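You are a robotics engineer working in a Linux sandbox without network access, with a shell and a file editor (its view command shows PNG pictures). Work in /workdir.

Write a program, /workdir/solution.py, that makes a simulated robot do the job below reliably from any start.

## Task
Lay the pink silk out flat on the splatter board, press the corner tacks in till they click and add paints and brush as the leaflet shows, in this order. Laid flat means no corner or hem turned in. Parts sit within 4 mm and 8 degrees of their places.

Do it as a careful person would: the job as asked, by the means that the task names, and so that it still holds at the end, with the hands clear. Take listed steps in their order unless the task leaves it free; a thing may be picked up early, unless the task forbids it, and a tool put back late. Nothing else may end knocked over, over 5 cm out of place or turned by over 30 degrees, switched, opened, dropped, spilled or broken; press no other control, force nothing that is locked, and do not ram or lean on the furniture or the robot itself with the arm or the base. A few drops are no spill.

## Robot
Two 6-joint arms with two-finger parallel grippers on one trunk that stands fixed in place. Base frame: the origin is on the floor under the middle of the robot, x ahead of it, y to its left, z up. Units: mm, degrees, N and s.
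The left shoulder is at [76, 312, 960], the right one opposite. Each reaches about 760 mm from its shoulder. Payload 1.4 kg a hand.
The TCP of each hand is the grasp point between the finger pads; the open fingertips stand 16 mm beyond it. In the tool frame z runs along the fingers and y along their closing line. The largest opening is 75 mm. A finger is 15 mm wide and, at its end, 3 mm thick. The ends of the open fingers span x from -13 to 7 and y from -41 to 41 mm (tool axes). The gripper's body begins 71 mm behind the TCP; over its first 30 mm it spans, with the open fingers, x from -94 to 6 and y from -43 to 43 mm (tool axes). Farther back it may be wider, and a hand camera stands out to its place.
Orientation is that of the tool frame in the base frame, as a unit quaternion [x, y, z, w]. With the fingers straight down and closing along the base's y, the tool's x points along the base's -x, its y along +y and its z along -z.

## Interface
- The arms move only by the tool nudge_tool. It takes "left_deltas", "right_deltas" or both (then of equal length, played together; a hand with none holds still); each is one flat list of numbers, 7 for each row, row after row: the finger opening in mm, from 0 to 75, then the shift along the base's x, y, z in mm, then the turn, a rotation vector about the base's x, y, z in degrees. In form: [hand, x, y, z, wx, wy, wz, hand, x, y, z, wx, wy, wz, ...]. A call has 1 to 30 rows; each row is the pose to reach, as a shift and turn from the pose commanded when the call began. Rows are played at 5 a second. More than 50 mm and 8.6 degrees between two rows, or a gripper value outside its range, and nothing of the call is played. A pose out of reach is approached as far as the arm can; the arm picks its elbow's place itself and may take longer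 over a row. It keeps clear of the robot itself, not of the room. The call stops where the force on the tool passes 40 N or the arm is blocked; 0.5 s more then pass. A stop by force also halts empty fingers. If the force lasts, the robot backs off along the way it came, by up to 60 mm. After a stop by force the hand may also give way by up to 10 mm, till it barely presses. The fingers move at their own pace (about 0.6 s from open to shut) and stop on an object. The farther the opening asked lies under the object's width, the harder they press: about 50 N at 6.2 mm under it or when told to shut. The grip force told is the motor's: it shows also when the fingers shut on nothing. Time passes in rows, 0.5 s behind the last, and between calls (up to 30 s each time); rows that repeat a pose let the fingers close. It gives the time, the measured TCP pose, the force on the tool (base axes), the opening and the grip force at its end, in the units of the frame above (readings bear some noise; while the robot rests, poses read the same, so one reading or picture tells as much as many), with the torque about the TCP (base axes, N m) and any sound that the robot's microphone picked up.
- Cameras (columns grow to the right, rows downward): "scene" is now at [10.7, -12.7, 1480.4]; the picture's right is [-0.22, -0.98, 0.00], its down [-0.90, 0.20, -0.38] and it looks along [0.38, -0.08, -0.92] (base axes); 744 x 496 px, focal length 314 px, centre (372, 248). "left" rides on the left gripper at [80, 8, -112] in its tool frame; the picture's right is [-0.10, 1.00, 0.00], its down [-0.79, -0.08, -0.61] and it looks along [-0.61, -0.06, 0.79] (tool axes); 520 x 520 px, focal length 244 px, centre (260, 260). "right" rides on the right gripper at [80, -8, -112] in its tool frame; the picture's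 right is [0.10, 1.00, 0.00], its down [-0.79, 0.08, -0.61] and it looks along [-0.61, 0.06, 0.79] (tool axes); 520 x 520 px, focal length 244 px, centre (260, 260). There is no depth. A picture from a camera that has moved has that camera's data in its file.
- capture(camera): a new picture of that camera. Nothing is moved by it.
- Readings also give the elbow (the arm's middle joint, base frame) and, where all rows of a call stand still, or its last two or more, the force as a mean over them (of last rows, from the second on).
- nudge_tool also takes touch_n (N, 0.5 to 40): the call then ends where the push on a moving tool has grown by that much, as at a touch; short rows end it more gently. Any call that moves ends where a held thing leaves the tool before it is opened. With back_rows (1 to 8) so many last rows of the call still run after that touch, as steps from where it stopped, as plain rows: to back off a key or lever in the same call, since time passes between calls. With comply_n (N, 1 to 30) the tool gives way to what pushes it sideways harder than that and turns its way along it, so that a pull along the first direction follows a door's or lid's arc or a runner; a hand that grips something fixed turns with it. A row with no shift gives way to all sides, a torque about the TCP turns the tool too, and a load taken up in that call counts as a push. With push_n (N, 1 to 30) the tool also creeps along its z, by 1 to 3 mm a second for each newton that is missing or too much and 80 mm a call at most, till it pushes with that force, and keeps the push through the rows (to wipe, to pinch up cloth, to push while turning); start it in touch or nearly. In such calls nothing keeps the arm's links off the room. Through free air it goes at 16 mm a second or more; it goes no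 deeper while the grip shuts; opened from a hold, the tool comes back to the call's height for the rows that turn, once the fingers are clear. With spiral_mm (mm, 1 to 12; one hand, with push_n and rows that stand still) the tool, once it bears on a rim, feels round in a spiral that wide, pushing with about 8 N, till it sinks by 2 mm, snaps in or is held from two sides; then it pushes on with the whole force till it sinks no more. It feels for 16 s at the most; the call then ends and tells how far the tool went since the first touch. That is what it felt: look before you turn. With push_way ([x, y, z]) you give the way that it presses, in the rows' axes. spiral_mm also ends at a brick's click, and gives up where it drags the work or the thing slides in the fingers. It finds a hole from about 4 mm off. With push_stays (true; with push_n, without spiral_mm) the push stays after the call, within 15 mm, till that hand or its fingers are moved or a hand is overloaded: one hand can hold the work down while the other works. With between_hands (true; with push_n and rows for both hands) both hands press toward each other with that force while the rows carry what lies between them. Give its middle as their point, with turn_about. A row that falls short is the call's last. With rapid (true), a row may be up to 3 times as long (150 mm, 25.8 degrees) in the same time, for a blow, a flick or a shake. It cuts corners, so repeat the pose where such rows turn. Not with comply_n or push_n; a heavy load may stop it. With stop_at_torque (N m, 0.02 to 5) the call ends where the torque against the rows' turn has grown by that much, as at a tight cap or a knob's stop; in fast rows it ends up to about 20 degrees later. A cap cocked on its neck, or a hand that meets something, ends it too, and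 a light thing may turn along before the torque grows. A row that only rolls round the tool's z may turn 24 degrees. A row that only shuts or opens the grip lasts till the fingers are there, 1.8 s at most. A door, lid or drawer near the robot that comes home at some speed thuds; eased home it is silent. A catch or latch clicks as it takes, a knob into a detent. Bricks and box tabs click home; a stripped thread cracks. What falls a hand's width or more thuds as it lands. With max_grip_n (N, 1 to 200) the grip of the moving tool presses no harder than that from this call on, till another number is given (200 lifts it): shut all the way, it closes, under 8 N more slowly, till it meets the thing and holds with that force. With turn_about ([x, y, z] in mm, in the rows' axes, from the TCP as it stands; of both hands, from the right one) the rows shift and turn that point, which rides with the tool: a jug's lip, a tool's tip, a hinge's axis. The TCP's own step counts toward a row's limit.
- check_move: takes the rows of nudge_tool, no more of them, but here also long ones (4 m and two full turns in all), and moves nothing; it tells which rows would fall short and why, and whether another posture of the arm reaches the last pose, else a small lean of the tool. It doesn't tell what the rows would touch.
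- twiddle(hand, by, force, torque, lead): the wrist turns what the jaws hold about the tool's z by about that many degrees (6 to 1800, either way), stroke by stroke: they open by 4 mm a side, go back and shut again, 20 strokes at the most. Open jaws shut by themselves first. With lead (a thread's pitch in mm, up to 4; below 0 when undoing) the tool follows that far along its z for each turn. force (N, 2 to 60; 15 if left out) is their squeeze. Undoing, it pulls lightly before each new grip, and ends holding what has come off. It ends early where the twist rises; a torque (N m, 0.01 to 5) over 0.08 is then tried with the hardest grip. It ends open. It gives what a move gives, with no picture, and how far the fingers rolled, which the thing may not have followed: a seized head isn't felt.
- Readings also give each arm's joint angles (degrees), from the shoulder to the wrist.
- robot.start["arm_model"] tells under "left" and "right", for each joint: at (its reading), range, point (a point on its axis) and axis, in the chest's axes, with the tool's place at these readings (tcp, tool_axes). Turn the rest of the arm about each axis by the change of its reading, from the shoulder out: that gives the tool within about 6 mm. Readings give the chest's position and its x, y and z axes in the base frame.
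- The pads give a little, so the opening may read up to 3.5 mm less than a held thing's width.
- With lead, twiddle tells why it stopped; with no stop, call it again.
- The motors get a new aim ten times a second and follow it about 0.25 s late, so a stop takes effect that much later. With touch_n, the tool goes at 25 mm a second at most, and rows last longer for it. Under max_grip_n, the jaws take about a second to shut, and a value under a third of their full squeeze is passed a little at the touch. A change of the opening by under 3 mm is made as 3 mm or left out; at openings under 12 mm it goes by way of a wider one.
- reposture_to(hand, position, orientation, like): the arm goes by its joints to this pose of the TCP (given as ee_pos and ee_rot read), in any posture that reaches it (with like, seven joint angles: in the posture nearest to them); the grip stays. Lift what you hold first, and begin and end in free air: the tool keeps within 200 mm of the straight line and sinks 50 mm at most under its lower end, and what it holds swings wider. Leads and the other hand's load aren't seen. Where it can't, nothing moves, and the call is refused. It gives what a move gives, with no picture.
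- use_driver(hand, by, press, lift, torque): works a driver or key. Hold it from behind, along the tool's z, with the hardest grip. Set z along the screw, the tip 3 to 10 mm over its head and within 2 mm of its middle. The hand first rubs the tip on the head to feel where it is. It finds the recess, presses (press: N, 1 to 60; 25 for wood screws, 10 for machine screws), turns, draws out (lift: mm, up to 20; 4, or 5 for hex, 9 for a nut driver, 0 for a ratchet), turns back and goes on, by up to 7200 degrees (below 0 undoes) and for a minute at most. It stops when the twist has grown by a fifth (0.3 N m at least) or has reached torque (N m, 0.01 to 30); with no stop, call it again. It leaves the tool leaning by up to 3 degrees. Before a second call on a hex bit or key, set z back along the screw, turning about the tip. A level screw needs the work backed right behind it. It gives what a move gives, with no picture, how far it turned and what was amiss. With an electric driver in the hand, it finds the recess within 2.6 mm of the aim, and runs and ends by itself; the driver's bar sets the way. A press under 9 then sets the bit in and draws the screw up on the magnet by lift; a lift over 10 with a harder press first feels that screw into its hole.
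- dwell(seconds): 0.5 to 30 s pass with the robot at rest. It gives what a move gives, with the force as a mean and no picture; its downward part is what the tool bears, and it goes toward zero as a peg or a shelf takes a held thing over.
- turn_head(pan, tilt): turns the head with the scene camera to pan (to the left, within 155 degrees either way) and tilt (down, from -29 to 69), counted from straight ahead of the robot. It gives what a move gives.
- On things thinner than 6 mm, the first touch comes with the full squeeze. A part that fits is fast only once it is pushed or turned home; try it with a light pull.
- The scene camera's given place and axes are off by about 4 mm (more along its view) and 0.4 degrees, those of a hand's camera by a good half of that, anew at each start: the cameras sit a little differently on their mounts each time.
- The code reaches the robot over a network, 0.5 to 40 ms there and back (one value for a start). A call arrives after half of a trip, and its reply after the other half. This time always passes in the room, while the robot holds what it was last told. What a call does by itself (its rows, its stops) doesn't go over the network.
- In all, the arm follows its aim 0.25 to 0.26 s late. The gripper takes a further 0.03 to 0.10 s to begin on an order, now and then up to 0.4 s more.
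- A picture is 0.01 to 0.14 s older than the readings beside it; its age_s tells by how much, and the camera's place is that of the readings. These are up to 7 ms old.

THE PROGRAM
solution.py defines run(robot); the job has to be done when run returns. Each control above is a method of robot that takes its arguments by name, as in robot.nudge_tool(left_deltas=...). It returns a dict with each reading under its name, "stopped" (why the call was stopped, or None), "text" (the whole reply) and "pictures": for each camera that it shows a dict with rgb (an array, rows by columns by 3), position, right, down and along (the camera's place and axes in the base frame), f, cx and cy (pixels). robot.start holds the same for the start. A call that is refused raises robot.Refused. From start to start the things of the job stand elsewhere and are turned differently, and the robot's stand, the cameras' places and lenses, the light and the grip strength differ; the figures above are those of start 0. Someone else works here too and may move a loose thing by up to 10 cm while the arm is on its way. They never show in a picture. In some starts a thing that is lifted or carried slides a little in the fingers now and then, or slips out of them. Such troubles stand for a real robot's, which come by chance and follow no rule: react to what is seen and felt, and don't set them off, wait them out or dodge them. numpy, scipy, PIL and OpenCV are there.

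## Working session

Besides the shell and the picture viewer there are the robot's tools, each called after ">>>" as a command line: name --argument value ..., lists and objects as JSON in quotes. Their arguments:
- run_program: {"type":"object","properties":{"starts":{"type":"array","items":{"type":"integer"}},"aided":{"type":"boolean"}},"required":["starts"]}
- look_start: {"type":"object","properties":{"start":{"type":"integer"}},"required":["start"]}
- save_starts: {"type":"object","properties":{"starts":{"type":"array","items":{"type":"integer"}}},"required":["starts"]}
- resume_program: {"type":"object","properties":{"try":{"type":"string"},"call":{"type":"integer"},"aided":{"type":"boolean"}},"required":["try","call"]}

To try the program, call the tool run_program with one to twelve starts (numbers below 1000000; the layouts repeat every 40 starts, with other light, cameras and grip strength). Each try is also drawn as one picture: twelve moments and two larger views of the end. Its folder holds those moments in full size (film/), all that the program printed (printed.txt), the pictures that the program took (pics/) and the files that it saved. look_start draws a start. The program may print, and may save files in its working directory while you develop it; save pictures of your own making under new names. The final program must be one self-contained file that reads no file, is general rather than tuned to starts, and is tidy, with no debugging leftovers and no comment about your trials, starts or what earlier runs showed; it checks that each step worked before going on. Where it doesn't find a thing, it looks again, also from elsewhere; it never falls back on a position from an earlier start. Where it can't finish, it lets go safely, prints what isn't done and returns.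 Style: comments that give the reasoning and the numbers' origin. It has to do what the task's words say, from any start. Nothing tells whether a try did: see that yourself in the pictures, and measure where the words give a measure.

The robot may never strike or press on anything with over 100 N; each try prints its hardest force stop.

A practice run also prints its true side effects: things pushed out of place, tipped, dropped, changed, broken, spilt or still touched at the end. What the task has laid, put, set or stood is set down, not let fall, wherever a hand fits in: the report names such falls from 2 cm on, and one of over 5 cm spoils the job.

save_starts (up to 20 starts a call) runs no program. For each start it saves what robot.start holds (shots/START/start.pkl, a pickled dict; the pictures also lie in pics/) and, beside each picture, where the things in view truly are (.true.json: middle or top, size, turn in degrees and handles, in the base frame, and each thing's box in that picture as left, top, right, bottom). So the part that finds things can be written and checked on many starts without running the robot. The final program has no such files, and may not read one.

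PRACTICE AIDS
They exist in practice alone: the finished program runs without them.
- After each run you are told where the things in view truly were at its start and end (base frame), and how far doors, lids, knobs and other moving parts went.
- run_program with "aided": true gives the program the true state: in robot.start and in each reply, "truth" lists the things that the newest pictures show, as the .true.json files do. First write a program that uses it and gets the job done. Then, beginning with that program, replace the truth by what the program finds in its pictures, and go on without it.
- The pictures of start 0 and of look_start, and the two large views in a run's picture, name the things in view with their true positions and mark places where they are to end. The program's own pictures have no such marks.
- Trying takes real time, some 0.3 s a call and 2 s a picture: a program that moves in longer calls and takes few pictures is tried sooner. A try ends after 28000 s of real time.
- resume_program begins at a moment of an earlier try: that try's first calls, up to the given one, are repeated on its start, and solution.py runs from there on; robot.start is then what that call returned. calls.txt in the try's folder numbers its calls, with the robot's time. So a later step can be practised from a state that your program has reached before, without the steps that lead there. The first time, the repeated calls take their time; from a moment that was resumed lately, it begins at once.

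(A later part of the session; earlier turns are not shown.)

```bash
cd /workdir; cat dev/src/30_parts.py
```

```text
# ---------------------------------------------------------- the small parts
# Tacks, pots and brush are all turned shapes. A part's place is that of its
# foot (the pin's point, the pot's bottom, the handle's end) with its axis.

class Shape:
    """Convex pieces, each a list of (radius, height) circles; `label` spans heights of another colour."""

    def __init__(self, pieces, length, label=(0, 0)):
        circle = heading(np.arange(0, 360, 12))
        self.pieces = [np.vstack([r * circle + z * UP for r, z in piece]) for piece in pieces]
        self.points = np.vstack(self.pieces + [0 * UP])
        self.radius, self.length, self.label = self.points[:, 0].max(), length, label


TACK = Shape([[(18.7, 13.3), (18.7, 14.9), (7, 18.5)], [(6.2, 17), (6.2, 35)], [(8.3, 35.3), (8.3, 39.2)]], 39)
POT = Shape([[(17.5, 0.5), (18, 40)]], 40, label=(5, 27))
BRUSH = Shape([[(5, 0), (6, 2), (6, 112), (4.7, 136)]], 162, label=(108, 140))


class Part:
    def __init__(self, shape, colour, foot, axis=UP):
        self.shape, self.colour, self.foot, self.axis = shape, colour, foot, axis
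        self.quality = 0.0

    @property
    def name(self):
        return {TACK: "tack", POT: self.colour + " pot", BRUSH: "brush"}[self.shape]

    @property
    def centre(self):
        return self.foot + self.axis * self.shape.length / 2

    def at(self, foot, axis=UP):
        return Part(self.shape, self.colour, foot, axis)

    def moved(self, p, R):
        """From a frame with this pose into the outer one."""
        return self.at(p + R @ self.foot, R @ self.axis)

    def seen_from(self, p, R):
        return self.at((self.foot - p) @ R, self.axis @ R)

    def resting(self, centre, axis, level):
        """With its middle over this place and its lowest point on this level."""
        foot = centre - axis * self.shape.length / 2
        return self.at(vec(*foot[:2], level - (self.shape.points @ frame_about(axis)[2]).min()), axis)

    def solid(self):
        return Solid(self.centre, (self.shape.radius, self.shape.radius, self.shape.length / 2),
                     frame_about(self.axis), turned=True)

    def contour(self, view):
        """Points along the silhouette about 2 pixels apart, and their outward normals in the picture."""
        pieces = [self.foot + piece @ frame_about(self.axis).T for piece in self.shape.pieces]
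        hulls, points, normals, owners = [], [], [], []
        for k, piece in enumerate(pieces):
            uv = np.clip(view.project(piece), -2e3, 2e3)
            order = cv2.convexHull(uv.astype(np.float32), returnPoints=False)[:, 0]
            after = np.roll(order, -1)
            edge = uv[after] - uv[order]
            normal = unit(edge[:, ::-1] * (1, -1))
            hulls.append((normal, (normal * uv[order]).sum(1)))
            run = np.r_[0, np.cumsum(norm(edge))]
            count = int(np.clip(run[-1] / 2, 12, 150))
            share, i = np.modf(np.interp((np.arange(count) + 0.5) * run[-1] / count, run, np.arange(len(run))))
            i = np.minimum(i.astype(int), len(order) - 1)
            points.append(piece[order[i]] + share[:, None] * (piece[after[i]] - piece[order[i]]))
            normals.append(normal[i])
            owners += [k] * count
        points, normals = np.vstack(points), np.vstack(normals)
        uv, height = view.project(points), (points - self.foot) @ self.axis
        keep = (height <= self.shape.label[0]) | (height >= self.shape.label[1])
        for k, (normal, offset) in enumerate(hulls):
            keep &= (np.array(owners) == k) | ((uv @ normal.T - offset).max(1) > 0.5)
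        return points[keep], normals[keep]

    def edges(self, view, reach):
        """Seek the silhouette within `reach` pixels: points, normals, offsets and how plain the edge is, 0 to 1."""
        points, normal = self.contour(view)
        steps = np.arange(-reach - 2, reach + 2.01, 0.5)
        path = view.project(points)[:, None] + steps[:, None] * normal[:, None]
        if not len(path):
            return points, normal, steps[:0], steps[:0]
        own, colour, free = (sample(image, path) for image in (view.likeness(self.colour), view.smooth, view.free))
        # The colour test picks the edge; the steepest change of colour places it, as that needs no threshold.
        plain = np.maximum(own[:, :-8] - own[:, 8:], 0) * (np.minimum(free[:, :-8], free[:, 8:]) > 0.99)
        slope = norm(colour[:, 5:-3] - colour[:, 3:-5])
        steps, rows = steps[4:-4], np.arange(len(path))
        k = np.clip((np.minimum(plain, 0.5) * slope * (1 - 0.4 * (steps / reach) ** 2)).argmax(1), 1, len(steps) - 2)
        a, b, c = (slope[rows, k + d] for d in (-1, 0, 1))
        offset = steps[k] + 0.5 * np.clip(0.5 * (a - c) / np.minimum(a - 2 * b + c, -1e-6), -1, 1)
        seen = free[:, len(steps) // 2:][:, :9].min(1) > 0.99
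        return points[seen], normal[seen], offset[seen], plain[rows, k][seen]

    def fit(self, views, sure, tilt, reaches=(8, 5, 3, 2)):
        """The part fitted to its silhouettes. `sure` (mm) and `tilt` (degrees) tell how far off this guess may be.

        Blur swells or shrinks a silhouette by up to a pixel, so each view has that as a further unknown.
        The result's quality is the share of the silhouette that shows where it should.
        """
        part, change = self.at(self.foot, self.axis), np.zeros(6 + len(views))
        prior = np.diag(np.r_[np.broadcast_to(sure, 3), np.broadcast_to(tilt, 3), [0.5] * len(views)] ** -2.0)
        for reach in reaches:
            J, miss, plain = [], [], []
            for view, swell in zip(views, np.eye(len(views))):
                points, normal, offset, strength = part.edges(view, reach)
                nudged = view.project(points + 0.01 * np.eye(3)[:, None])
                slope = ((nudged - view.project(points)) * normal).sum(-1).T * 100
                J.append(np.hstack([slope, np.radians(np.cross(points - part.centre, slope)),
                                    np.tile(swell, (len(points), 1))]))
                miss, plain = np.r_[miss, offset], np.r_[plain, strength]
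            if len(miss) < 12:
                break
            J, step = np.vstack(J), 0 * change
            for _ in range(5):
                weight = ramp(plain, 0.15, 0.5) / (1 + ((miss - J @ step) * 4 / reach) ** 2)
                step = np.linalg.solve(J.T * weight @ J + prior, J.T @ (weight * miss) - prior @ change)
            change[:6] += step[:6]
            axis = turn(step[3:6]) @ part.axis
            part = self.at(part.centre + step[:3] - axis * self.shape.length / 2, axis)
            part.quality = np.mean((plain > 0.3) & (abs(miss - J @ step) < 1))
        return part

    def fit_at_rest(self, views, sure, reaches=(8, 5, 3, 2)):
        """The same for a part that rests on something: only a tack has much choice in its height and slant."""
        height, slant = (4, 8) if self.shape is TACK else (1.5, 0.5)
        return self.fit(views, (sure, sure, height), (slant, slant, 3 if self.shape is BRUSH else 20), reaches)

    def fit_anyhow(self, views):
        """The best fit from all the ways in which a tack or a pot can lie about here."""
        # A tack stands on its pin, leans on pin and disc, or lies on disc and head; a pot stands or lies.
        axes = [UP] + [sin(tilt) * heading(way) + cos(tilt) * UP
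                       for tilt in ((35, 113) if self.shape is TACK else (90,)) for way in range(0, 360, 60)]
        tries = [self.resting(self.centre, axis, ground(self.centre)).fit_at_rest(views, 15, (8, 5, 2))
                 for axis in axes]
        return max(tries, key=lambda part: part.quality + 0.1 * part.axis[2]).fit_at_rest(views, 5, (3, 2, 2))


class Chart:
    """A map of the table and the board as seen from above."""

    def __init__(self, xs, ys, step):
        self.origin, self.step = vec(xs[0], ys[0]), step
        xs, ys = np.arange(*xs, step), np.arange(*ys, step)
        self.points = grid(xs, ys, [0]).reshape(len(xs), len(ys), 3)
        self.points[..., 2] = ground(self.points)

    def place(self, pixel):
        xy = self.origin + self.step * np.asarray(pixel, float)[..., ::-1]
        return np.concatenate([xy, ground(xy)[..., None]], -1)

    def pixel(self, place):
        return ((place[..., :2] - self.origin) / self.step)[..., ::-1]

    def layers(self, views, material, height=0.0):
        """For each view: how much each place at this height looks like the material, and whether it shows."""
        pixels = [view.project(self.points + height * UP) for view in views]
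        return (np.array([sample(view.likeness(material), uv) for view, uv in zip(views, pixels)]),
                np.array([sample(view.free, uv) > 0.99 for view, uv in zip(views, pixels)]))

    def votes(self, views, material, height):
        """How well the views agree on the material. What is really at another height, they see at different places."""
        likeness, seen = self.layers(views, material, height)
        return ((likeness * seen).sum(0) / (seen.sum(0) + 0.3)).astype(np.float32)

    def depth(self, mask):
        """How many mm each place lies inside the mask."""
        return cv2.distanceTransform(np.pad(mask, 1).astype(np.uint8), cv2.DIST_L2, 5)[1:-1, 1:-1] * self.step


# Where parts are sought: the board, and the table from its near edge to beside the leaflet.
WORK_AREA = Chart((-228, 400), (-300, 620), 3.0)
# Good fits reach a quality of 0.7 to 1; those to things that only look alike stay under this.
PLAIN = 0.45


def find_brush(views):
    """Scores and poses of white bars, as long as the handle, that lie on a darker ground."""
    guesses = []
    offsets = grid(np.arange(-27, 28), np.arange(-27, 28), [0]).reshape(55, 55, 3) * WORK_AREA.step
    for height in (6, 14):  # on the table, on its rest
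        votes = WORK_AREA.votes(views, "white", height)
        for way in range(0, 180, 6):
            along, across, _ = np.moveaxis(offsets @ rot("z", way), 2, 0)
            bars = [(abs(along) < 60) & (abs(across - side) < 5) for side in (0, -15, 15)]
            middle, *flanks = (cv2.filter2D(votes, -1, np.float32(bar / bar.sum())) for bar in bars)
            _, peak, _, pixel = cv2.minMaxLoc(middle - np.maximum(*flanks))
            guesses.append((peak, WORK_AREA.place(pixel) + height * UP, heading(way)))
    found = []
    for peak, middle, way in sorted(guesses, key=lambda guess: -guess[0])[:3]:
        for axis in (way, -way):
            brush = Part(BRUSH, "white", middle - 60 * axis, axis).fit_at_rest(views, 12, (8, 8, 5, 3, 2))
            # The dark bristles tell which end is which.
            bristles = brush.foot + np.outer(np.arange(140, 151, 2), brush.axis)
            light = [np.mean(sample(view.smooth, view.project(bristles)) / view.gain)
                     for view in views if view.sees(bristles).all()]
            if peak > 0.25 and light and np.median(light) < 125:
                found.append((peak + brush.quality - np.median(light) / 100, brush))
    return found


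def find_parts(views, shape, colour):
    """All parts of this kind that show, the plainest first."""
    if shape is BRUSH:
        found = find_brush(views)
    else:
        heights = (15, 24) if shape is TACK else (22, 36)
        votes = sum(WORK_AREA.votes(views, colour, height) for height in heights) / 2
        # Less their surroundings, spots of a part's size stand out from wide patches.
        votes, found = blur(votes, 3) - blur(votes, 9), []
        for _ in range(7 if shape is TACK else 4):
            _, peak, _, pixel = cv2.minMaxLoc(votes)
            if peak < 0.2:
                break
            cv2.circle(votes, pixel, 10, 0, -1)
            part = Part(shape, colour, WORK_AREA.place(pixel)).fit_anyhow(views)
            found.append((peak + part.quality, part))
    kept = []
    for _, part in sorted(found, key=lambda entry: -entry[0]):
        if part.quality > PLAIN and all(norm(part.centre - other.centre) > 20 for other in kept):
            kept.append(part)
    return kept[:len(HOLES) if shape is TACK else 1]
```

```bash
cd /workdir; cat dev/src/40_arm.py
```

```text
# ---------------------------------------------------------------- the arms

# The hand cameras' nominal mounts (place and rotation vector in the tool frame).
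CAMERA_MOUNT = {"left": (vec(80, 8, -112), vec(-28.46, -31.36, 91.77)),
                "right": (vec(80, -8, -112), vec(-30.58, -27.73, 81.12))}
FINGERTIP, WIDE_OPEN, LINK_RADIUS = 16.0, 75.0, 48.0

# The motors' readings are off by joint zeros, sag under weight, play in the
# gears and the seat of the arm and of the hand. These are fitted to pictures
# of the board; below are their usual values and how far they stray.
ZERO, SAG, PLAY, SEAT, SEAT_TURN, HAND, HAND_TURN = (
    slice(0, 6), slice(6, 12), slice(12, 18), slice(18, 21), slice(21, 24), slice(24, 27), slice(27, 30))
ERROR_USUAL = np.r_[np.zeros(6), 0, 0.8, 0.7, 0.3, -0.3, 0, -0.14, -0.07, -0.08, -0.04, -0.05, -0.05,
                    np.zeros(3), 0, -0.8, 0, np.zeros(6)]
ERROR_SPREAD = np.r_[0.7, 1, 1.5, 3, 1, 2, 0.01, 0.5, 0.5, 0.3, 0.3, 0.01, [0.04] * 6,
                     17, 8, 10, 0.4, 0.5, 0.01, [0.7] * 3, [0.25] * 3]
# What that model leaves unexplained at any one pose: 0.5 mm and 0.1 degrees, with some to spare.
POSE_NOISE = np.diag([0.7] * 3 + [0.12] * 3) ** 2
# A joint comes to rest this far short of its command (degrees), by friction.
FRICTION = vec(0.22, 0.6, 0.55, 0.35, 0.3, 0.4)
# N m for each degree that a joint's command leads its reading, measured by pressing on the board.
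STIFFNESS = vec(1.4, 1.4, 1.4, 0.22, 0.22, 0.22)


def hand_hulls(opening):
    """Corner points (tool frame) of the hand's convex parts: two fingers, slide and wrist."""
    hulls = []
    for side in (-1, 1):
        y = opening / 2
        hulls.append(np.vstack([grid((-4, 7), (side * y, side * (y + 3.5)), [FINGERTIP]),
                                grid((-42, 7), (side * y, side * (y + 13)), [-30]),
                                grid((-88, 7), (side * y, side * (y + 26)), (-66, -82))]))
    return hulls + [grid((-94, 7), (-50, 50), (-68, -104)), grid((-80, -10), (-36, 36), (-100, -200))]


def hand_balls(opening):
    """The hand as balls, rows of centre (tool frame) and radius: fingers, slide, motor, camera strut, camera."""
    balls = []
    for z in (14.3, 9, 3, -5, -15, -28, -42, -58):
        back, thick = (np.interp(z, (-66, -30, FINGERTIP), sizes) for sizes in ((-88, -42, -9), (20, 12, 3.5)))
        for x in np.linspace(back + thick / 2, 7 - thick / 2, 3 if z > -20 else 4):
            balls += [(x, side * (opening + thick) / 2, z, 0.55 * thick) for side in (-1, 1)]
    return np.vstack([balls, grid((-78, -44, -10), (-30, 0, 30), [-87], [22]), (-44, 0, -125, 38),
                      (15, 0, -118, 14), (45, 0, -118, 14), (86, 0, -120, 26)])


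def find_fingertip(view, near):
    """The pixel of a dark fingertip's very end, which points up in the picture; None on a dark ground."""
    u, v = np.round(near).astype(int)
    patch = cv2.resize(view.rgb[v - 16:v + 24, u - 22:u + 22].mean(2).astype(np.float32), None, fx=4, fy=4)
    dark, light = np.percentile(patch, (4, 60))
    pieces = blobs(patch < (dark + light) / 2, 400)
    if light - dark < 50 or len(pieces) != 1 or pieces[0][0].any():
        return None
    points = pixels_of(pieces[0])
    top = points[:, 1].min()
    end = points[points[:, 1] < top + 20, 0]
    return vec(u - 22.375 + end.mean() / 4, v - 16.5 + top / 4) if np.ptp(end) < 50 else None


class Link:
    """The robot, with its newest readings."""

    def __init__(self, robot):
        self.robot = robot
        self.reply = robot.start
        self.clicks = 0

    def call(self, name, **arguments):
        try:
            self.reply = getattr(self.robot, name)(**arguments)
        except self.robot.Refused as refusal:
            raise Trouble(f"{name} was refused: {refusal}") from refusal
        self.clicks += any(sound in self.reply["text"].partition("heard")[2] for sound in ("snap", "click"))
        return self.reply

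    def picture(self, camera):
        return self.robot.capture(camera=camera)["pictures"][camera]

    def play(self, paths):
        """Run paths {arm: joint rows} of equal length together. True if nothing cut them short."""
        commands = np.array([arm.commands(path) for arm, path in paths.items()])
        # nudge_tool takes rows of up to 50 mm and 8.6 degrees; longer ones are split.
        p, R = forward(commands)
        turned = norm(rotvec((R[:, 1:] @ inverse(R[:, :-1])).reshape(-1, 3, 3))).reshape(len(paths), -1)
        splits = np.maximum(norm(np.diff(p, axis=1)) / 48, turned / 8.2).max(0).astype(int) + 1
        rows = np.concatenate([np.linspace(commands[:, k], commands[:, k + 1], count + 1)[1:]
                               for k, count in enumerate(splits)])
        for batch in np.array_split(rows, (len(rows) + 29) // 30):
            orders = {arm.name + "_deltas": arm.deltas(batch[:, k]) for k, arm in enumerate(paths)}
            reply = self.call("nudge_tool", **orders)
            whole = not reply["stopped"] and "out of reach" not in reply["text"]
            for arm, command in zip(paths, batch[-1]):
                arm.command, arm.pushed = command, arm.push
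                arm.take_note(whole)
            if not whole:
                return False
        return True


class Arm:
    """One arm, steered by where its hand truly is in the board's frame."""

    def __init__(self, link, name):
        self.link, self.name = link, name
        self.base, self.axes = ARM_BASE[name], np.eye(3)
        self.errors, self.covariance = ERROR_USUAL.copy(), np.diag(ERROR_SPREAD ** 2)
        self.sightings, self.tips = [], []
        self.mount, self.mount_axes = CAMERA_MOUNT[name][0], turn(CAMERA_MOUNT[name][1])
        self.opening = WIDE_OPEN
        self.q = self.read_joints()
        self.command = self.q.copy()
        self.way = np.zeros(6)      # which way each joint was last driven, -1 to 1
        self.slack = np.zeros(6)    # on which side of its play each joint rests
        self.droop = np.zeros(6)    # command minus reading that is not friction
        self.friction = FRICTION.copy()
        self.local = np.zeros(3)    # what the last picture added to the model, good near there
        self.push = np.zeros(3)     # the force that the hand is to put on its work by the end of the next move
        self.pushed = np.zeros(3)
        self.touching = False
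        self.held = None            # the part in the fingers, in the tool frame
        self.gain = np.ones(3)

    def read_joints(self):
        """The joint readings, whose rounding is made good by the finer reading of the TCP's place."""
        reply = self.link.reply
        swing, shoulder, _, elbow, pitch, yaw, roll = reply[self.name + "_joint angles"]
        q = vec(-swing, shoulder, elbow, pitch, yaw - 90, roll)
        miss = reply[self.name + "_ee_pos"] - ARM_BASE[self.name] - forward(q)[0]
        return q + np.degrees(np.linalg.pinv(levers(q).T) @ miss / 1000)

    @property
    def width(self):
        return self.link.reply[self.name + "_gripper_width"]

    @property
    def force(self):
        return self.axes @ self.link.reply[self.name + "_ft_force"]

    def model(self, q, slack, e):
        p, R = forward(q + e[..., ZERO] + e[..., SAG] * gravity_load(q) + e[..., PLAY] * slack)
        seat = self.axes @ turn(e[..., SEAT_TURN])
        return (self.base + e[..., SEAT] + apply(seat, p + apply(R, e[..., HAND])),
                seat @ R @ turn(e[..., HAND_TURN]))

    def pose(self, q=None):
        """True TCP pose, now or at other joint readings."""
        p, R = self.model(self.q if q is None else q, self.slack, self.errors)
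        return p + self.local, R

    def balls(self, q, opening):
        """Centres (n, balls, 3) and radii of balls that cover hand and arm at n joint readings."""
        p, R = self.pose(q)
        hand, (a, b, c) = hand_balls(opening), link_angles(q)
        outward = heading(q[:, 0]) @ self.axes.T
        chain = [p - R @ WRIST_TO_TCP]
        for lean, length, count in ((c, WRIST_LINK, 1), (b, FOREARM, 4), (a, UPPER_ARM / 4, 1)):
            for _ in range(count):
                chain.append(chain[-1] - length / count * (sin(lean)[:, None] * outward + cos(lean)[:, None] * UP))
        return (np.concatenate([p[:, None] + hand[:, :3] @ inverse(R), np.stack(chain, 1)], 1),
                np.r_[hand[:, 3], [LINK_RADIUS] * len(chain)])

    def joints(self, p, R):
        """Joint readings at which the TCP truly has these poses."""
        e = self.errors
        unseat = inverse(self.axes @ turn(e[SEAT_TURN]))
        R = unseat @ R @ inverse(turn(e[HAND_TURN]))
        q = backward(apply(unseat, p - self.local - self.base - e[SEAT]) - R @ e[HAND], R) - e[ZERO]
        q = q - e[SAG] * gravity_load(q - e[SAG] * gravity_load(q)) - e[PLAY] * self.slack
        # A joint that turns back has to cross its play first.
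        return q - e[PLAY] * (np.clip(self.slack + (q - self.q) / 0.1, -1, 1) - self.slack)

    # ---- seeing

    def camera(self, q, slack, e):
        p, R = self.model(q, slack, e)
        return p + R @ self.mount, R @ self.mount_axes

    def camera_slopes(self, q, slack):
        """Camera poses at n readings, and their change with each error of the model (n, 6, errors)."""
        nudged = self.errors + np.vstack([0 * self.errors, np.eye(len(self.errors)) * 0.01])
        p, R = self.camera(q[:, None], slack[:, None], nudged)
        turned = rotvec((R[:, 1:] @ inverse(R[:, :1])).reshape(-1, 3, 3)).reshape(len(q), -1, 3)
        return p[:, 0], R[:, 0], inverse(np.concatenate([p[:, 1:] - p[:, :1], turned], -1)) * 100

    def refit(self):
        """Fit the arm's errors to all sightings of the board so far."""
        q, slack, seen_p, seen_R, A, b = (np.array(column) for column in zip(*self.sightings))
        prior = np.diag(ERROR_SPREAD ** -2.0)
        for sweep in range(3):
            p, R, slopes = self.camera_slopes(q, slack)
            miss = b - apply(A, np.hstack([p - seen_p, rotvec(R @ inverse(seen_R))]))
            # After the first sweep, a sighting that disagrees with the rest loses its say.
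            weight = 1 / np.sqrt(1 + (norm(miss) / 5) ** 2 * (sweep > 0))
            J = (A @ slopes * weight[:, None, None]).reshape(-1, len(prior))
            self.covariance = np.linalg.inv(J.T @ J + prior)
            pull = J.T @ (miss * weight[:, None]).ravel() - prior @ (self.errors - ERROR_USUAL)
            self.errors = self.errors + self.covariance @ pull

    def fit_mount(self, picture):
        """Find the camera's seat on the hand from where it sees the open fingertips."""
        view = View(picture, CAMERA_MOUNT[self.name][0], self.mount_axes)
        ends = grid([6.3], (-self.width / 2 - 1.8, self.width / 2 + 1.8), [FINGERTIP])
        found = [find_fingertip(view, uv) for uv in view.project(ends)]
        if all(uv is not None for uv in found):
            across = [np.eye(3) - np.outer(d, d) for d in view.rays(np.array(found))]
            self.tips.append(np.linalg.solve(sum(across), sum(M @ end for M, end in zip(across, ends))))
            self.mount = np.median(self.tips, 0)

    def look(self, covers):
        """A picture with its true pose. The board, where it shows, corrects the arm's model."""
        picture = self.link.picture(self.name)
        if self.width > 70 and len(self.tips) < 7:
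            self.fit_mount(picture)
        (p,), (R,), (slopes,) = self.camera_slopes(self.q[None], self.slack[None])
        view = View(picture, p, R)
        tcp, axes = self.model(self.q, self.slack, self.errors)
        for hull in hand_hulls(self.width):
            view.hide(tcp + hull @ axes.T, 2 if self.tips else 8)
        bare = view.free.copy()
        for hull in covers:
            view.hide(hull, 2)
        # A hand that bears on something is bent by it; such a picture says little about the free arm.
        noise = POSE_NOISE * (9 if self.touching else 1)
        covariance = slopes @ self.covariance @ slopes.T + noise
        if len(self.sightings) < 2:
            aim_at_board(view)
        fit = track_board(view, covariance)
        if fit is None:
            view.p, view.R = p + self.local, R
        else:
            A, b = fit
            soften = np.linalg.inv(np.linalg.cholesky(np.eye(6) + A @ noise @ A.T))
            self.sightings.append((self.q, self.slack, view.p, view.R, soften @ A, soften @ b))
            self.refit()
            seen = view.p - view.R @ self.mount_axes.T @ self.mount
            self.local = seen - self.model(self.q, self.slack, self.errors)[0]
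        view.balance(self.gain)
        view.free, self.gain = bare, view.gain
        return view

    # ---- moving

    def commands(self, path):
        """The present command and one for each row. Each joint is led by its friction and its share of the push.

        A command that simply lay deeper would also push sideways, as the arm is much stiffer along itself.
        """
        last, rows = self.q, [self.command]
        for q, push in zip(path, np.linspace(self.pushed, self.push, len(path) + 1)[1:]):
            self.way, last = np.clip(self.way + (q - last) / 0.05, -1, 1), q
            rows.append(q + self.droop + self.friction * self.way + levers(q) @ push / STIFFNESS)
        return rows

    def deltas(self, commands):
        """Joint commands as the rows that nudge_tool and check_move take."""
        p, R = forward(np.vstack([self.command, commands]))
        return np.c_[[self.opening] * len(commands), p[1:] - p[0], rotvec(R[1:] @ R[0].T)].ravel().tolist()

    def take_note(self, as_ordered):
        """After a move, learn from how far each joint trails its command."""
        q = self.read_joints()
        moved, self.q = q - self.q, q
        far = abs(moved) > 1
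        self.slack = np.where(far, self.way, np.clip(self.slack + moved / 0.12, -1, 1))
        self.local = self.local * np.exp(-abs(moved).max() / 25)
        if not as_ordered:
            # A call that is cut short leaves the command about where the arm is.
            self.command, self.push, self.pushed = q + self.droop, np.zeros(3), np.zeros(3)
        elif not self.touching:
            trail = self.command - q - self.droop
            driven = (abs(self.way) > 0.9) & (abs(moved) > 0.1)
            surprise = np.where(driven, trail - self.friction * self.way,
                                trail - np.clip(trail, -self.friction, self.friction))
            # Weight explains up to a degree. Beyond that the command itself was not where it was thought to be.
            usual = np.clip(surprise, -1, 1)
            self.command = self.command - (surprise - usual)
            self.droop = self.droop + 0.8 * usual
            self.friction = np.clip(self.friction + 0.1 * usual * self.way * driven, FRICTION / 2, FRICTION * 2)

    def line(self, p, R=None, step=30.0, start=None):
        """Joint rows along a straight line to a pose, `step` mm apart."""
        p0, R0 = start or self.pose()
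        w = np.zeros(3) if R is None else rotvec(R @ R0.T)
        count = int(max(norm(p - p0) / step, norm(w) / min(6.0, step / 2))) + 1
        t = np.arange(1, count + 1)[:, None] / count
        return self.joints(p0 + t * (p - p0), turn(t * w) @ R0)

    def allowed(self, p, R):
        """Whether the robot's own guard lets the hand come down to this pose."""
        above, goal = self.joints(np.array([p + 50 * UP, p]), R)
        rows = self.deltas(np.vstack([np.linspace(self.command, above, 6)[1:], goal]))
        text = self.link.robot.check_move(**{self.name + "_deltas": rows})["text"]
        return "6" not in text.split("(")[0]  # the rows that fall short are listed before the reason

    def follow(self, path):
        if joint_room(path).min() < min(0.0, joint_room(self.q)) - 3:
            raise Trouble(f"out of the {self.name} arm's reach")
        return self.link.play({self: path})

    def move(self, p, R=None, step=30.0):
        if not self.follow(self.line(p, R, step)):
            raise Trouble(f"the {self.name} arm was stopped")

    def settle(self, p, R, within=0.7):
        """Creep up on a pose until the readings say that it is reached."""
        for _ in range(4):
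            if norm(self.pose()[0] - p) < within:
                break
            self.move(p, R)

    def grip(self, opening):
        """Work the fingers while the arm keeps its command."""
        self.opening = opening
        if self.link.call("nudge_tool", **{self.name + "_deltas": [float(opening)] + [0.0] * 6})["stopped"]:
            self.take_note(False)
        self.q = self.read_joints()
```

```bash
cd /workdir; cat dev/src/50_room.py dev/src/55_robot.py
```

```text
# ---------------------------------------------------------------- the room

# Joint angles at which an arm waits: drawn in, high, and swung out of the head camera's way.
PARKED = {"left": vec(55, 0, 100, 75, 0, 0), "right": vec(-55, 0, 100, 75, 0, 0)}
# From this far up a hand comes down on a part; it clears the 40 mm pots, and the camera sees the whole part.
HOVER = 50.0
# The fingers' opening around each kind of part: some 10 mm a side wider than what they take.
OPENING = {TACK: 36.0, POT: 54.0, BRUSH: 30.0}
# The leaflet stands 265 mm high on the table.
LEAFLET_TOP = 250.0
# The middle of what the hand leaves free in its camera's picture, in tool axes.
CLEAR_SIGHT = unit(vec(-0.25, 0, 1))
# What setting a part down and taking it again costs, on the scale of Room.costs, where an easy pose has 2.
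REGRIP = 6.0
# How far each part sinks into its seat before it bears on it. A tack then goes 1 mm more as it clicks.
SEAT_DEPTH = {TACK: 10.5, POT: 10.0, BRUSH: 25.0}


def joint_line(a, b):
    """Rows from a to b in joint space, eased at both ends and short enough for nudge_tool with friction added."""
    p, R = forward(np.linspace(a, b, 21))
    count = int(20 * max(norm(np.diff(p, axis=0)).max() / 38, norm(rotvec(R[1:] @ inverse(R[:-1]))).max() / 6.3)) + 1
    return a + np.outer(np.r_[np.arange(0.5, count), count] / count, b - a)


def grasps(part):
    """Ways to hold the part, as its poses in the tool frame, each with a cost.

    The fingers always close across its axis; `lean` is the angle between them and that axis.
    Leaning forward is cheaper than back, as the part then shows in front of the camera.
    """
    # Where on the axis it is taken, and how far past the TCP that point sits: a tack by its
    # head, a pot by its lid, the brush between the notches of its rest.
    holds = {TACK: ((37, 6),), POT: ((29, 4), (31, 11)), BRUSH: ((60, 12), (75, 9), (90, 12))}[part.shape]
    # Beyond these leans a tack's disc would meet the fingers, and the brush's end the palm.
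    leans = {TACK: range(-35, 100, 5), POT: range(-135, 136, 5), BRUSH: [*range(-135, -40, 5), *range(45, 136, 5)]}
    for height, depth in holds:
        for lean in leans[part.shape]:
            axis = -vec(sin(lean), 0, cos(lean))
            yield part.at(vec(0, 0, depth) - height * axis, axis), abs(lean - 10) / 40 + (lean < 0) + depth / 10


def holding(held, place, spins):
    """Hand poses, spun about the part's axis, that put the held part in this place."""
    R = frame_about(place.axis) @ rot("z", spins) @ frame_about(held.axis).T
    return place.foot - R @ held.foot, R


def nearest_hold(held, place, R):
    """Of those poses, the one that is turned least from R."""
    axis = R @ held.axis
    R = turn(unit(np.cross(axis, place.axis)) * angle_between(axis, place.axis)) @ R
    return place.foot - R @ held.foot, R


def away(R):
    """As near to straight up as open fingers can leave a part without brushing it."""
    return unit(UP - R[..., :, 1] * R[..., 2:, 1])


class Room:
    """What stands where, and how the arms get about among it."""

    def __init__(self, arms):
        self.arms = arms
        middle, axes = sum(arm.base for arm in arms) / 2, arms[0].axes
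        # The plate that both arms stand on, as the head camera shows it.
        self.plate = Solid(middle - 82 * UP, (145, 440, 10), axes)
        self.fixtures = [Solid((0, 0, TABLE - 500), (2000, 2000, 500)),
                         Solid((0, (STRIP_END - BOARD_HALF) / 2, -50), (BOARD_HALF, (STRIP_END + BOARD_HALF) / 2, 50))]
        self.holder = Solid(HOLDER - HOLDER_HALF * UP, [HOLDER_HALF] * 3)
        self.block, self.rest, self.loose, self.placed = [], [], [], []
        self.bare = self.to_leaflet = None

    def chart(self, views):
        """Find the bare table, the leaflet and the tack block."""
        likeness, seen = WORK_AREA.layers(views, "table")
        on_table = WORK_AREA.points[..., 2] == TABLE
        bare = (blur((likeness * seen).max(0), 1) > 0.5) & on_table
        self.bare = WORK_AREA.depth(bare)
        # Behind the board, whatever hides a patch of table wider than two pots counts as the leaflet.
        hidden = grow(shrink(~bare & (WORK_AREA.points[..., 0] > BOARD_HALF + 15), 13), 14)
        leaflet = np.any(blobs(hidden, 1500) + [~on_table & bare], 0)
        self.to_leaflet = cv2.distanceTransform(np.uint8(~leaflet), cv2.DIST_L2, 5).clip(0, 200) * WORK_AREA.step
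        wood = shrink((WORK_AREA.votes(views, "wood", 18) > 0.4) & on_table, 2)
        for patch in blobs(wood, 400)[:1]:
            corners = WORK_AREA.place(cv2.boxPoints(cv2.minAreaRect(np.float32(pixels_of(grow(patch, 2))))))
            sides = np.diff(corners[:3, :2], axis=0)
            self.block = [Solid((*corners.mean(0)[:2], TABLE), (*norm(sides) / 2, 18), rot("z", bearing(sides[0])))]

    def note_rest(self, brush):
        """A brush that lies well off the table is on its rest, whose notches hold it 33 and 117 mm from its end."""
        if not self.rest and brush.centre[2] > ground(brush.centre) + 10:
            axes = rot("z", bearing(brush.axis))
            self.rest = [Solid((*(brush.foot + along * brush.axis)[:2], TABLE), half, axes)
                         for along, half in ((33, (6, 15, 15)), (117, (6, 15, 15)), (75, (50, 16, 4)))]

    def other(self, arm):
        return self.arms[arm is self.arms[0]]

    def mask(self, view, own=None):
        """Mark what the robot itself hides in this view."""
        uv = np.dstack(np.indices(view.free.shape)[::-1])
        top = self.plate.corners()[:, 2].max()
        hidden = (self.plate.distance(view.on_level(uv, top)) < 6) & (view.p[2] > top)
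        rays = np.float32(view.rays(uv))
        for arm in self.arms:
            if arm is not own:
                (centres,), radii = arm.balls(arm.q[None], arm.width)
                for offset, radius in zip(np.float32(centres - view.p), radii + 2):
                    hidden |= rays @ offset > np.sqrt(max(offset @ offset - radius ** 2, 0))
        view.free[hidden] = 0

    def clearance(self, arm, q, opening, ignore=None, held=None, alone=False):
        """At n joint readings: mm left to the table and board, and mm left to everything else.

        With `alone`, the other arm is left out, as it will make way.
        """
        centres, radii = arm.balls(q, opening)
        if held:
            p, R = arm.pose(q)
            along = held.foot + np.outer(np.linspace(0.1, 0.9, 7) * held.shape.length, held.axis)
            centres = np.concatenate([centres, p[:, None] + along @ inverse(R)], 1)
            radii = np.r_[radii, [held.shape.radius] * len(along)]
        below = np.min([(solid.distance(centres) - radii).min(1) for solid in self.fixtures], 0)
        pixels = np.clip(WORK_AREA.pixel(centres), 0, vec(*self.to_leaflet.shape[::-1]) - 1)
        gaps = [np.maximum(sample(self.to_leaflet, pixels), centres[..., 2] - LEAFLET_TOP)]
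        middle = centres.mean((0, 1))
        extent = norm(centres - middle).max() + 100
        parts = [part.solid() for part in self.loose + self.placed if part is not ignore]
        gaps += [solid.distance(centres) for solid in [self.plate, self.holder] + self.block + self.rest + parts
                 if solid.distance(middle) < extent]
        other = self.other(arm)
        (others,), sizes = other.balls(other.q[None], other.width)
        # Every fourth ball of its fingers is enough with 15 mm added.
        gaps += [norm(centres - centre) - size - 15 for k, (centre, size) in enumerate(zip(others, sizes))
                 if not alone and (size > 20 or k % 4 == 0) and norm(centre - middle) < extent]
        return below, (np.min(gaps, 0) - radii).min(1)

    def route(self, arm, goal, ignore=None):
        """Joint rows to the goal: straight if that is clear, else by the shortest detour that is."""
        def vias(q):
            p, R = arm.pose(q)
            drawn_in = np.r_[q[0], PARKED[arm.name][1:5], q[5]]
            shifted = arm.joints(p + np.array([(0, 0, 50), (0, 0, 120), (70, 0, 40), (-70, 0, 40)]), R[None])
            return [q, *shifted[joint_room(shifted) > 0], *(q + share * (drawn_in - q) for share in (0.25, 0.5, 1))]

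        def gap(path):
            return np.min(self.clearance(arm, path, max(arm.width, arm.opening), ignore, arm.held))

        # Moving fast, the hand strays by up to 10 mm; where an end of the way is tighter, that has to do.
        enough, best = min(18.0, gap(np.array([arm.q, goal])) - 2), (-np.inf, None)
        ways = [np.array([arm.q, a, b, goal]) for a in vias(arm.q) for b in vias(goal)]
        for way in sorted(ways, key=lambda way: norm(np.diff(way, axis=0)).sum()):
            path = np.vstack([joint_line(a, b) for a, b in zip(way, way[1:]) if norm(a - b) > 0] + [goal])
            best = max(best, (gap(path), path), key=lambda entry: entry[0])
            if best[0] >= enough:
                break
        if best[0] < min(enough, 5):
            raise Trouble(f"no clear way for the {arm.name} arm")
        return best[1]

    def costs(self, arm, p, R, opening, ignore=None):
        """How awkward each hand pose is, with the way down to it; infinite if it can't be had."""
        q = arm.joints(p + away(R) * vec(0, HOVER / 2, HOVER)[:, None, None], R)
        room = joint_room(q).min(0)
        cost, fits = np.full(len(p), np.inf), room > 0.5
        if fits.any():
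            q = q[:, fits]
            gaps = self.clearance(arm, q.reshape(-1, 6), opening, ignore, alone=True)
            below, beside = np.reshape(gaps, (2, 3, -1)).min(1)
            twist = (q[0, :, 4] / 60) ** 2 + (q[0, :, 5] / 110) ** 2
            cost[fits] = np.where((below > 0.5) & (beside > 0.5),
                                  12 / (room[fits] + 2) + 6 / (abs(below) + 2) + 30 / (abs(beside) + 1) + twist, np.inf)
        return cost

    def best_pose(self, arm, held, place, ignore=None, ask=False):
        """The least awkward hand pose that has the held part in this place: cost, position, axes."""
        p, R = holding(held, place, np.arange(0, 360, 5 if ask else 10))
        cost = self.costs(arm, p, R, OPENING[held.shape], ignore)
        # The robot keeps farther from its own plate than it need, so it has the last word.
        while ask and cost.min() < np.inf and not arm.allowed(p[cost.argmin()], R[cost.argmin()]):
            cost[cost.argmin()] = np.inf
        return cost.min(), p[cost.argmin()], R[cost.argmin()]

    def stopovers(self, part):
        """Places to set the part down on its way, to change hands or grip."""
        free, spots = self.bare.copy(), []
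        for other in self.loose:
            free = np.minimum(free, other.solid().distance(WORK_AREA.points + 20 * UP))
        while free.max() > 30 and len(spots) < 8:
            spots.append(WORK_AREA.place(cv2.minMaxLoc(np.float32(free))[3]))
            free[norm(WORK_AREA.points - spots[-1]) < 70] *= 0.01
        if part.shape is POT:
            return [part.at(spot) for spot in spots]
        if part.shape is BRUSH:
            lying = [part.resting(spot, heading(way), TABLE) for spot in spots for way in range(0, 360, 45)]
            ends = np.linspace(0, BRUSH.length, 9)
            return [place for place in lying
                    if sample(self.bare, WORK_AREA.pixel(place.foot + np.outer(ends, place.axis))).min() > 15]
        # A tack stands safely in an empty hole; one that has fallen over may have to be leant first.
        holes = [part.at(hole - SEAT_DEPTH[TACK] * UP) for hole in HOLES.values()
                 if all(norm(hole - other.centre) > 45 for other in self.loose + self.placed)]
        leaning = [part.resting(spot, sin(35) * heading(way) + cos(35) * UP, TABLE)
                   for spot in spots[:4] for way in range(0, 360, 90)]
        return holes + leaning * bool(part.axis[2] < 0.5)

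    def plan(self, part, goal):
        """The least awkward way to get the part to the goal: its cost, and part, arm, grasp and end of its first leg."""
        holds = [(arm, held, cost) for arm in self.arms for held, cost in grasps(part)]

        def rate(place):
            return [self.best_pose(arm, held, place, part)[0] + cost / 2 for arm, held, cost in holds]

        places = [part, goal]
        rates = np.array([rate(place) for place in places])
        if rates.sum(0).min() > 3 * REGRIP:
            places += self.stopovers(part)
            rates = np.array([*rates, *(rate(place) for place in places[2:])])
        legs = (rates[:, None] + rates).min(2) + REGRIP
        remaining = np.where(np.arange(len(places)) == 1, 0, np.inf)
        for _ in range(2):
            remaining = np.minimum(remaining, (legs + remaining).min(1))
        total = (legs[0] + remaining)[1:]
        stop = total.argmin() + 1
        arm, held, _ = holds[(rates[0] + rates[stop]).argmin()]
        return total.min(), part, arm, held, places[stop]

    def viewpoints(self, arm, aim, distance, yaw=0, lean=10, roll=0):
        """Joint angles from which the hand's camera sees the aim; first those about as far off and turned as wished."""
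        toward = bearing(aim - arm.base)
        choices = grid(np.arange(-90, 91, 15) + toward, np.arange(-10, 76, 8), np.arange(-60, 61, 30) + roll,
                       (0, 80, 160))
        R, farther = tool(*choices.T[:3]), choices[:, 3]
        q = arm.joints(aim - apply(R, arm.mount + np.outer(distance + farther, CLEAR_SIGHT)), R)
        cost = norm(rotvec(R @ tool(toward + yaw, lean, roll).T)) + 100 / (abs(joint_room(q)) + 1) + farther / 6
        q = q[np.argsort(cost)]
        q = q[joint_room(q) > 2][:600]
        # Looking needs no tight spots, and the robot's own guard wants up to 45 mm.
        return q[np.min(self.clearance(arm, q, WIDE_OPEN), 0) > 45] if len(q) else q


# --------------------------------------------------------------- the robot

# Views of the board with the joints well spread, to fit an arm's errors: aim, distance, yaw, lean, roll.
CALIBRATION = (((-20, 60), 290, 0, 5, 0), ((0, 120), 260, 25, 20, -40), ((-40, 0), 240, -30, 15, 50),
               ((20, 60), 250, 0, 40, 0), ((-60, 100), 240, -60, 25, 20), ((-60, -40), 240, 60, 25, -20))


class Robot:
    """Both arms and the head, looking and moving about the room."""

    def __init__(self, robot):
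        self.link = Link(robot)
        self.left, self.right = self.arms = [Arm(self.link, name) for name in HANDS]
        self.head = self.room = None
        self.head_gain = np.ones(3)

    def find_board(self):
        for arm in self.arms:
            arm.follow(joint_line(arm.q, PARKED[arm.name]))
        for pan, tilt in ((0, 58), (-20, 52), (20, 52)):
            self.link.call("turn_head", pan=pan, tilt=tilt)
            view = View(self.link.picture("scene"))
            p, R = view.p, view.R
            origin, axes = search_board(view)
            view.p, view.R = axes.T @ (p - origin), axes.T @ R
            if track_board(view, np.diag([40, 40, 30, 0.3, 0.3, 4.0]) ** 2):
                break
        else:
            raise Trouble("the splatter board is not to be seen")
        self.head = (view.p, view.R)
        axes = rot("z", rotvec(view.R @ R.T)[2])
        for arm in self.arms:
            arm.base, arm.axes = view.p + axes @ (arm.base - p), axes
        self.room = Room(self.arms)
        self.room.chart([self.overview()])

    def calibrate(self, arm):
        side = 1 if arm is self.left else -1
        for aim, distance, yaw, lean, roll in CALIBRATION:
            self.look_at(arm, vec(*aim, 0), distance, side * yaw, lean, side * roll)
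        if len(arm.sightings) < 3:
            raise Trouble(f"the {arm.name} hand's camera does not find the board")

    def overview(self):
        view = View(self.link.picture("scene"), *self.head)
        self.room.mask(view)
        view.balance(self.head_gain)
        self.head_gain = view.gain
        return view

    def look(self, arm):
        parts = self.room.loose + self.room.placed + [a.held.moved(*a.pose()) for a in self.arms if a.held]
        view = arm.look([self.room.holder.corners()] + [part.solid().corners() for part in parts])
        self.room.mask(view, arm)
        return view

    def look_at(self, arm, aim, distance, *posture):
        """A list with the view, or an empty one if the hand can't get there."""
        arm.opening = WIDE_OPEN
        for q in self.room.viewpoints(arm, aim, distance, *posture)[:60:20]:
            with suppress(Trouble):
                self.travel(arm, q)
                return [self.look(arm)]
        return []

    def travel(self, arm, q, ignore=None):
        for _ in range(2):
            if arm.follow(self.room.route(arm, q, ignore)):
                return
        raise Trouble(f"the {arm.name} arm was stopped on its way")

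    def park(self, arm):
        if abs(arm.q - PARKED[arm.name]).max() > 3:
            self.travel(arm, PARKED[arm.name])
```

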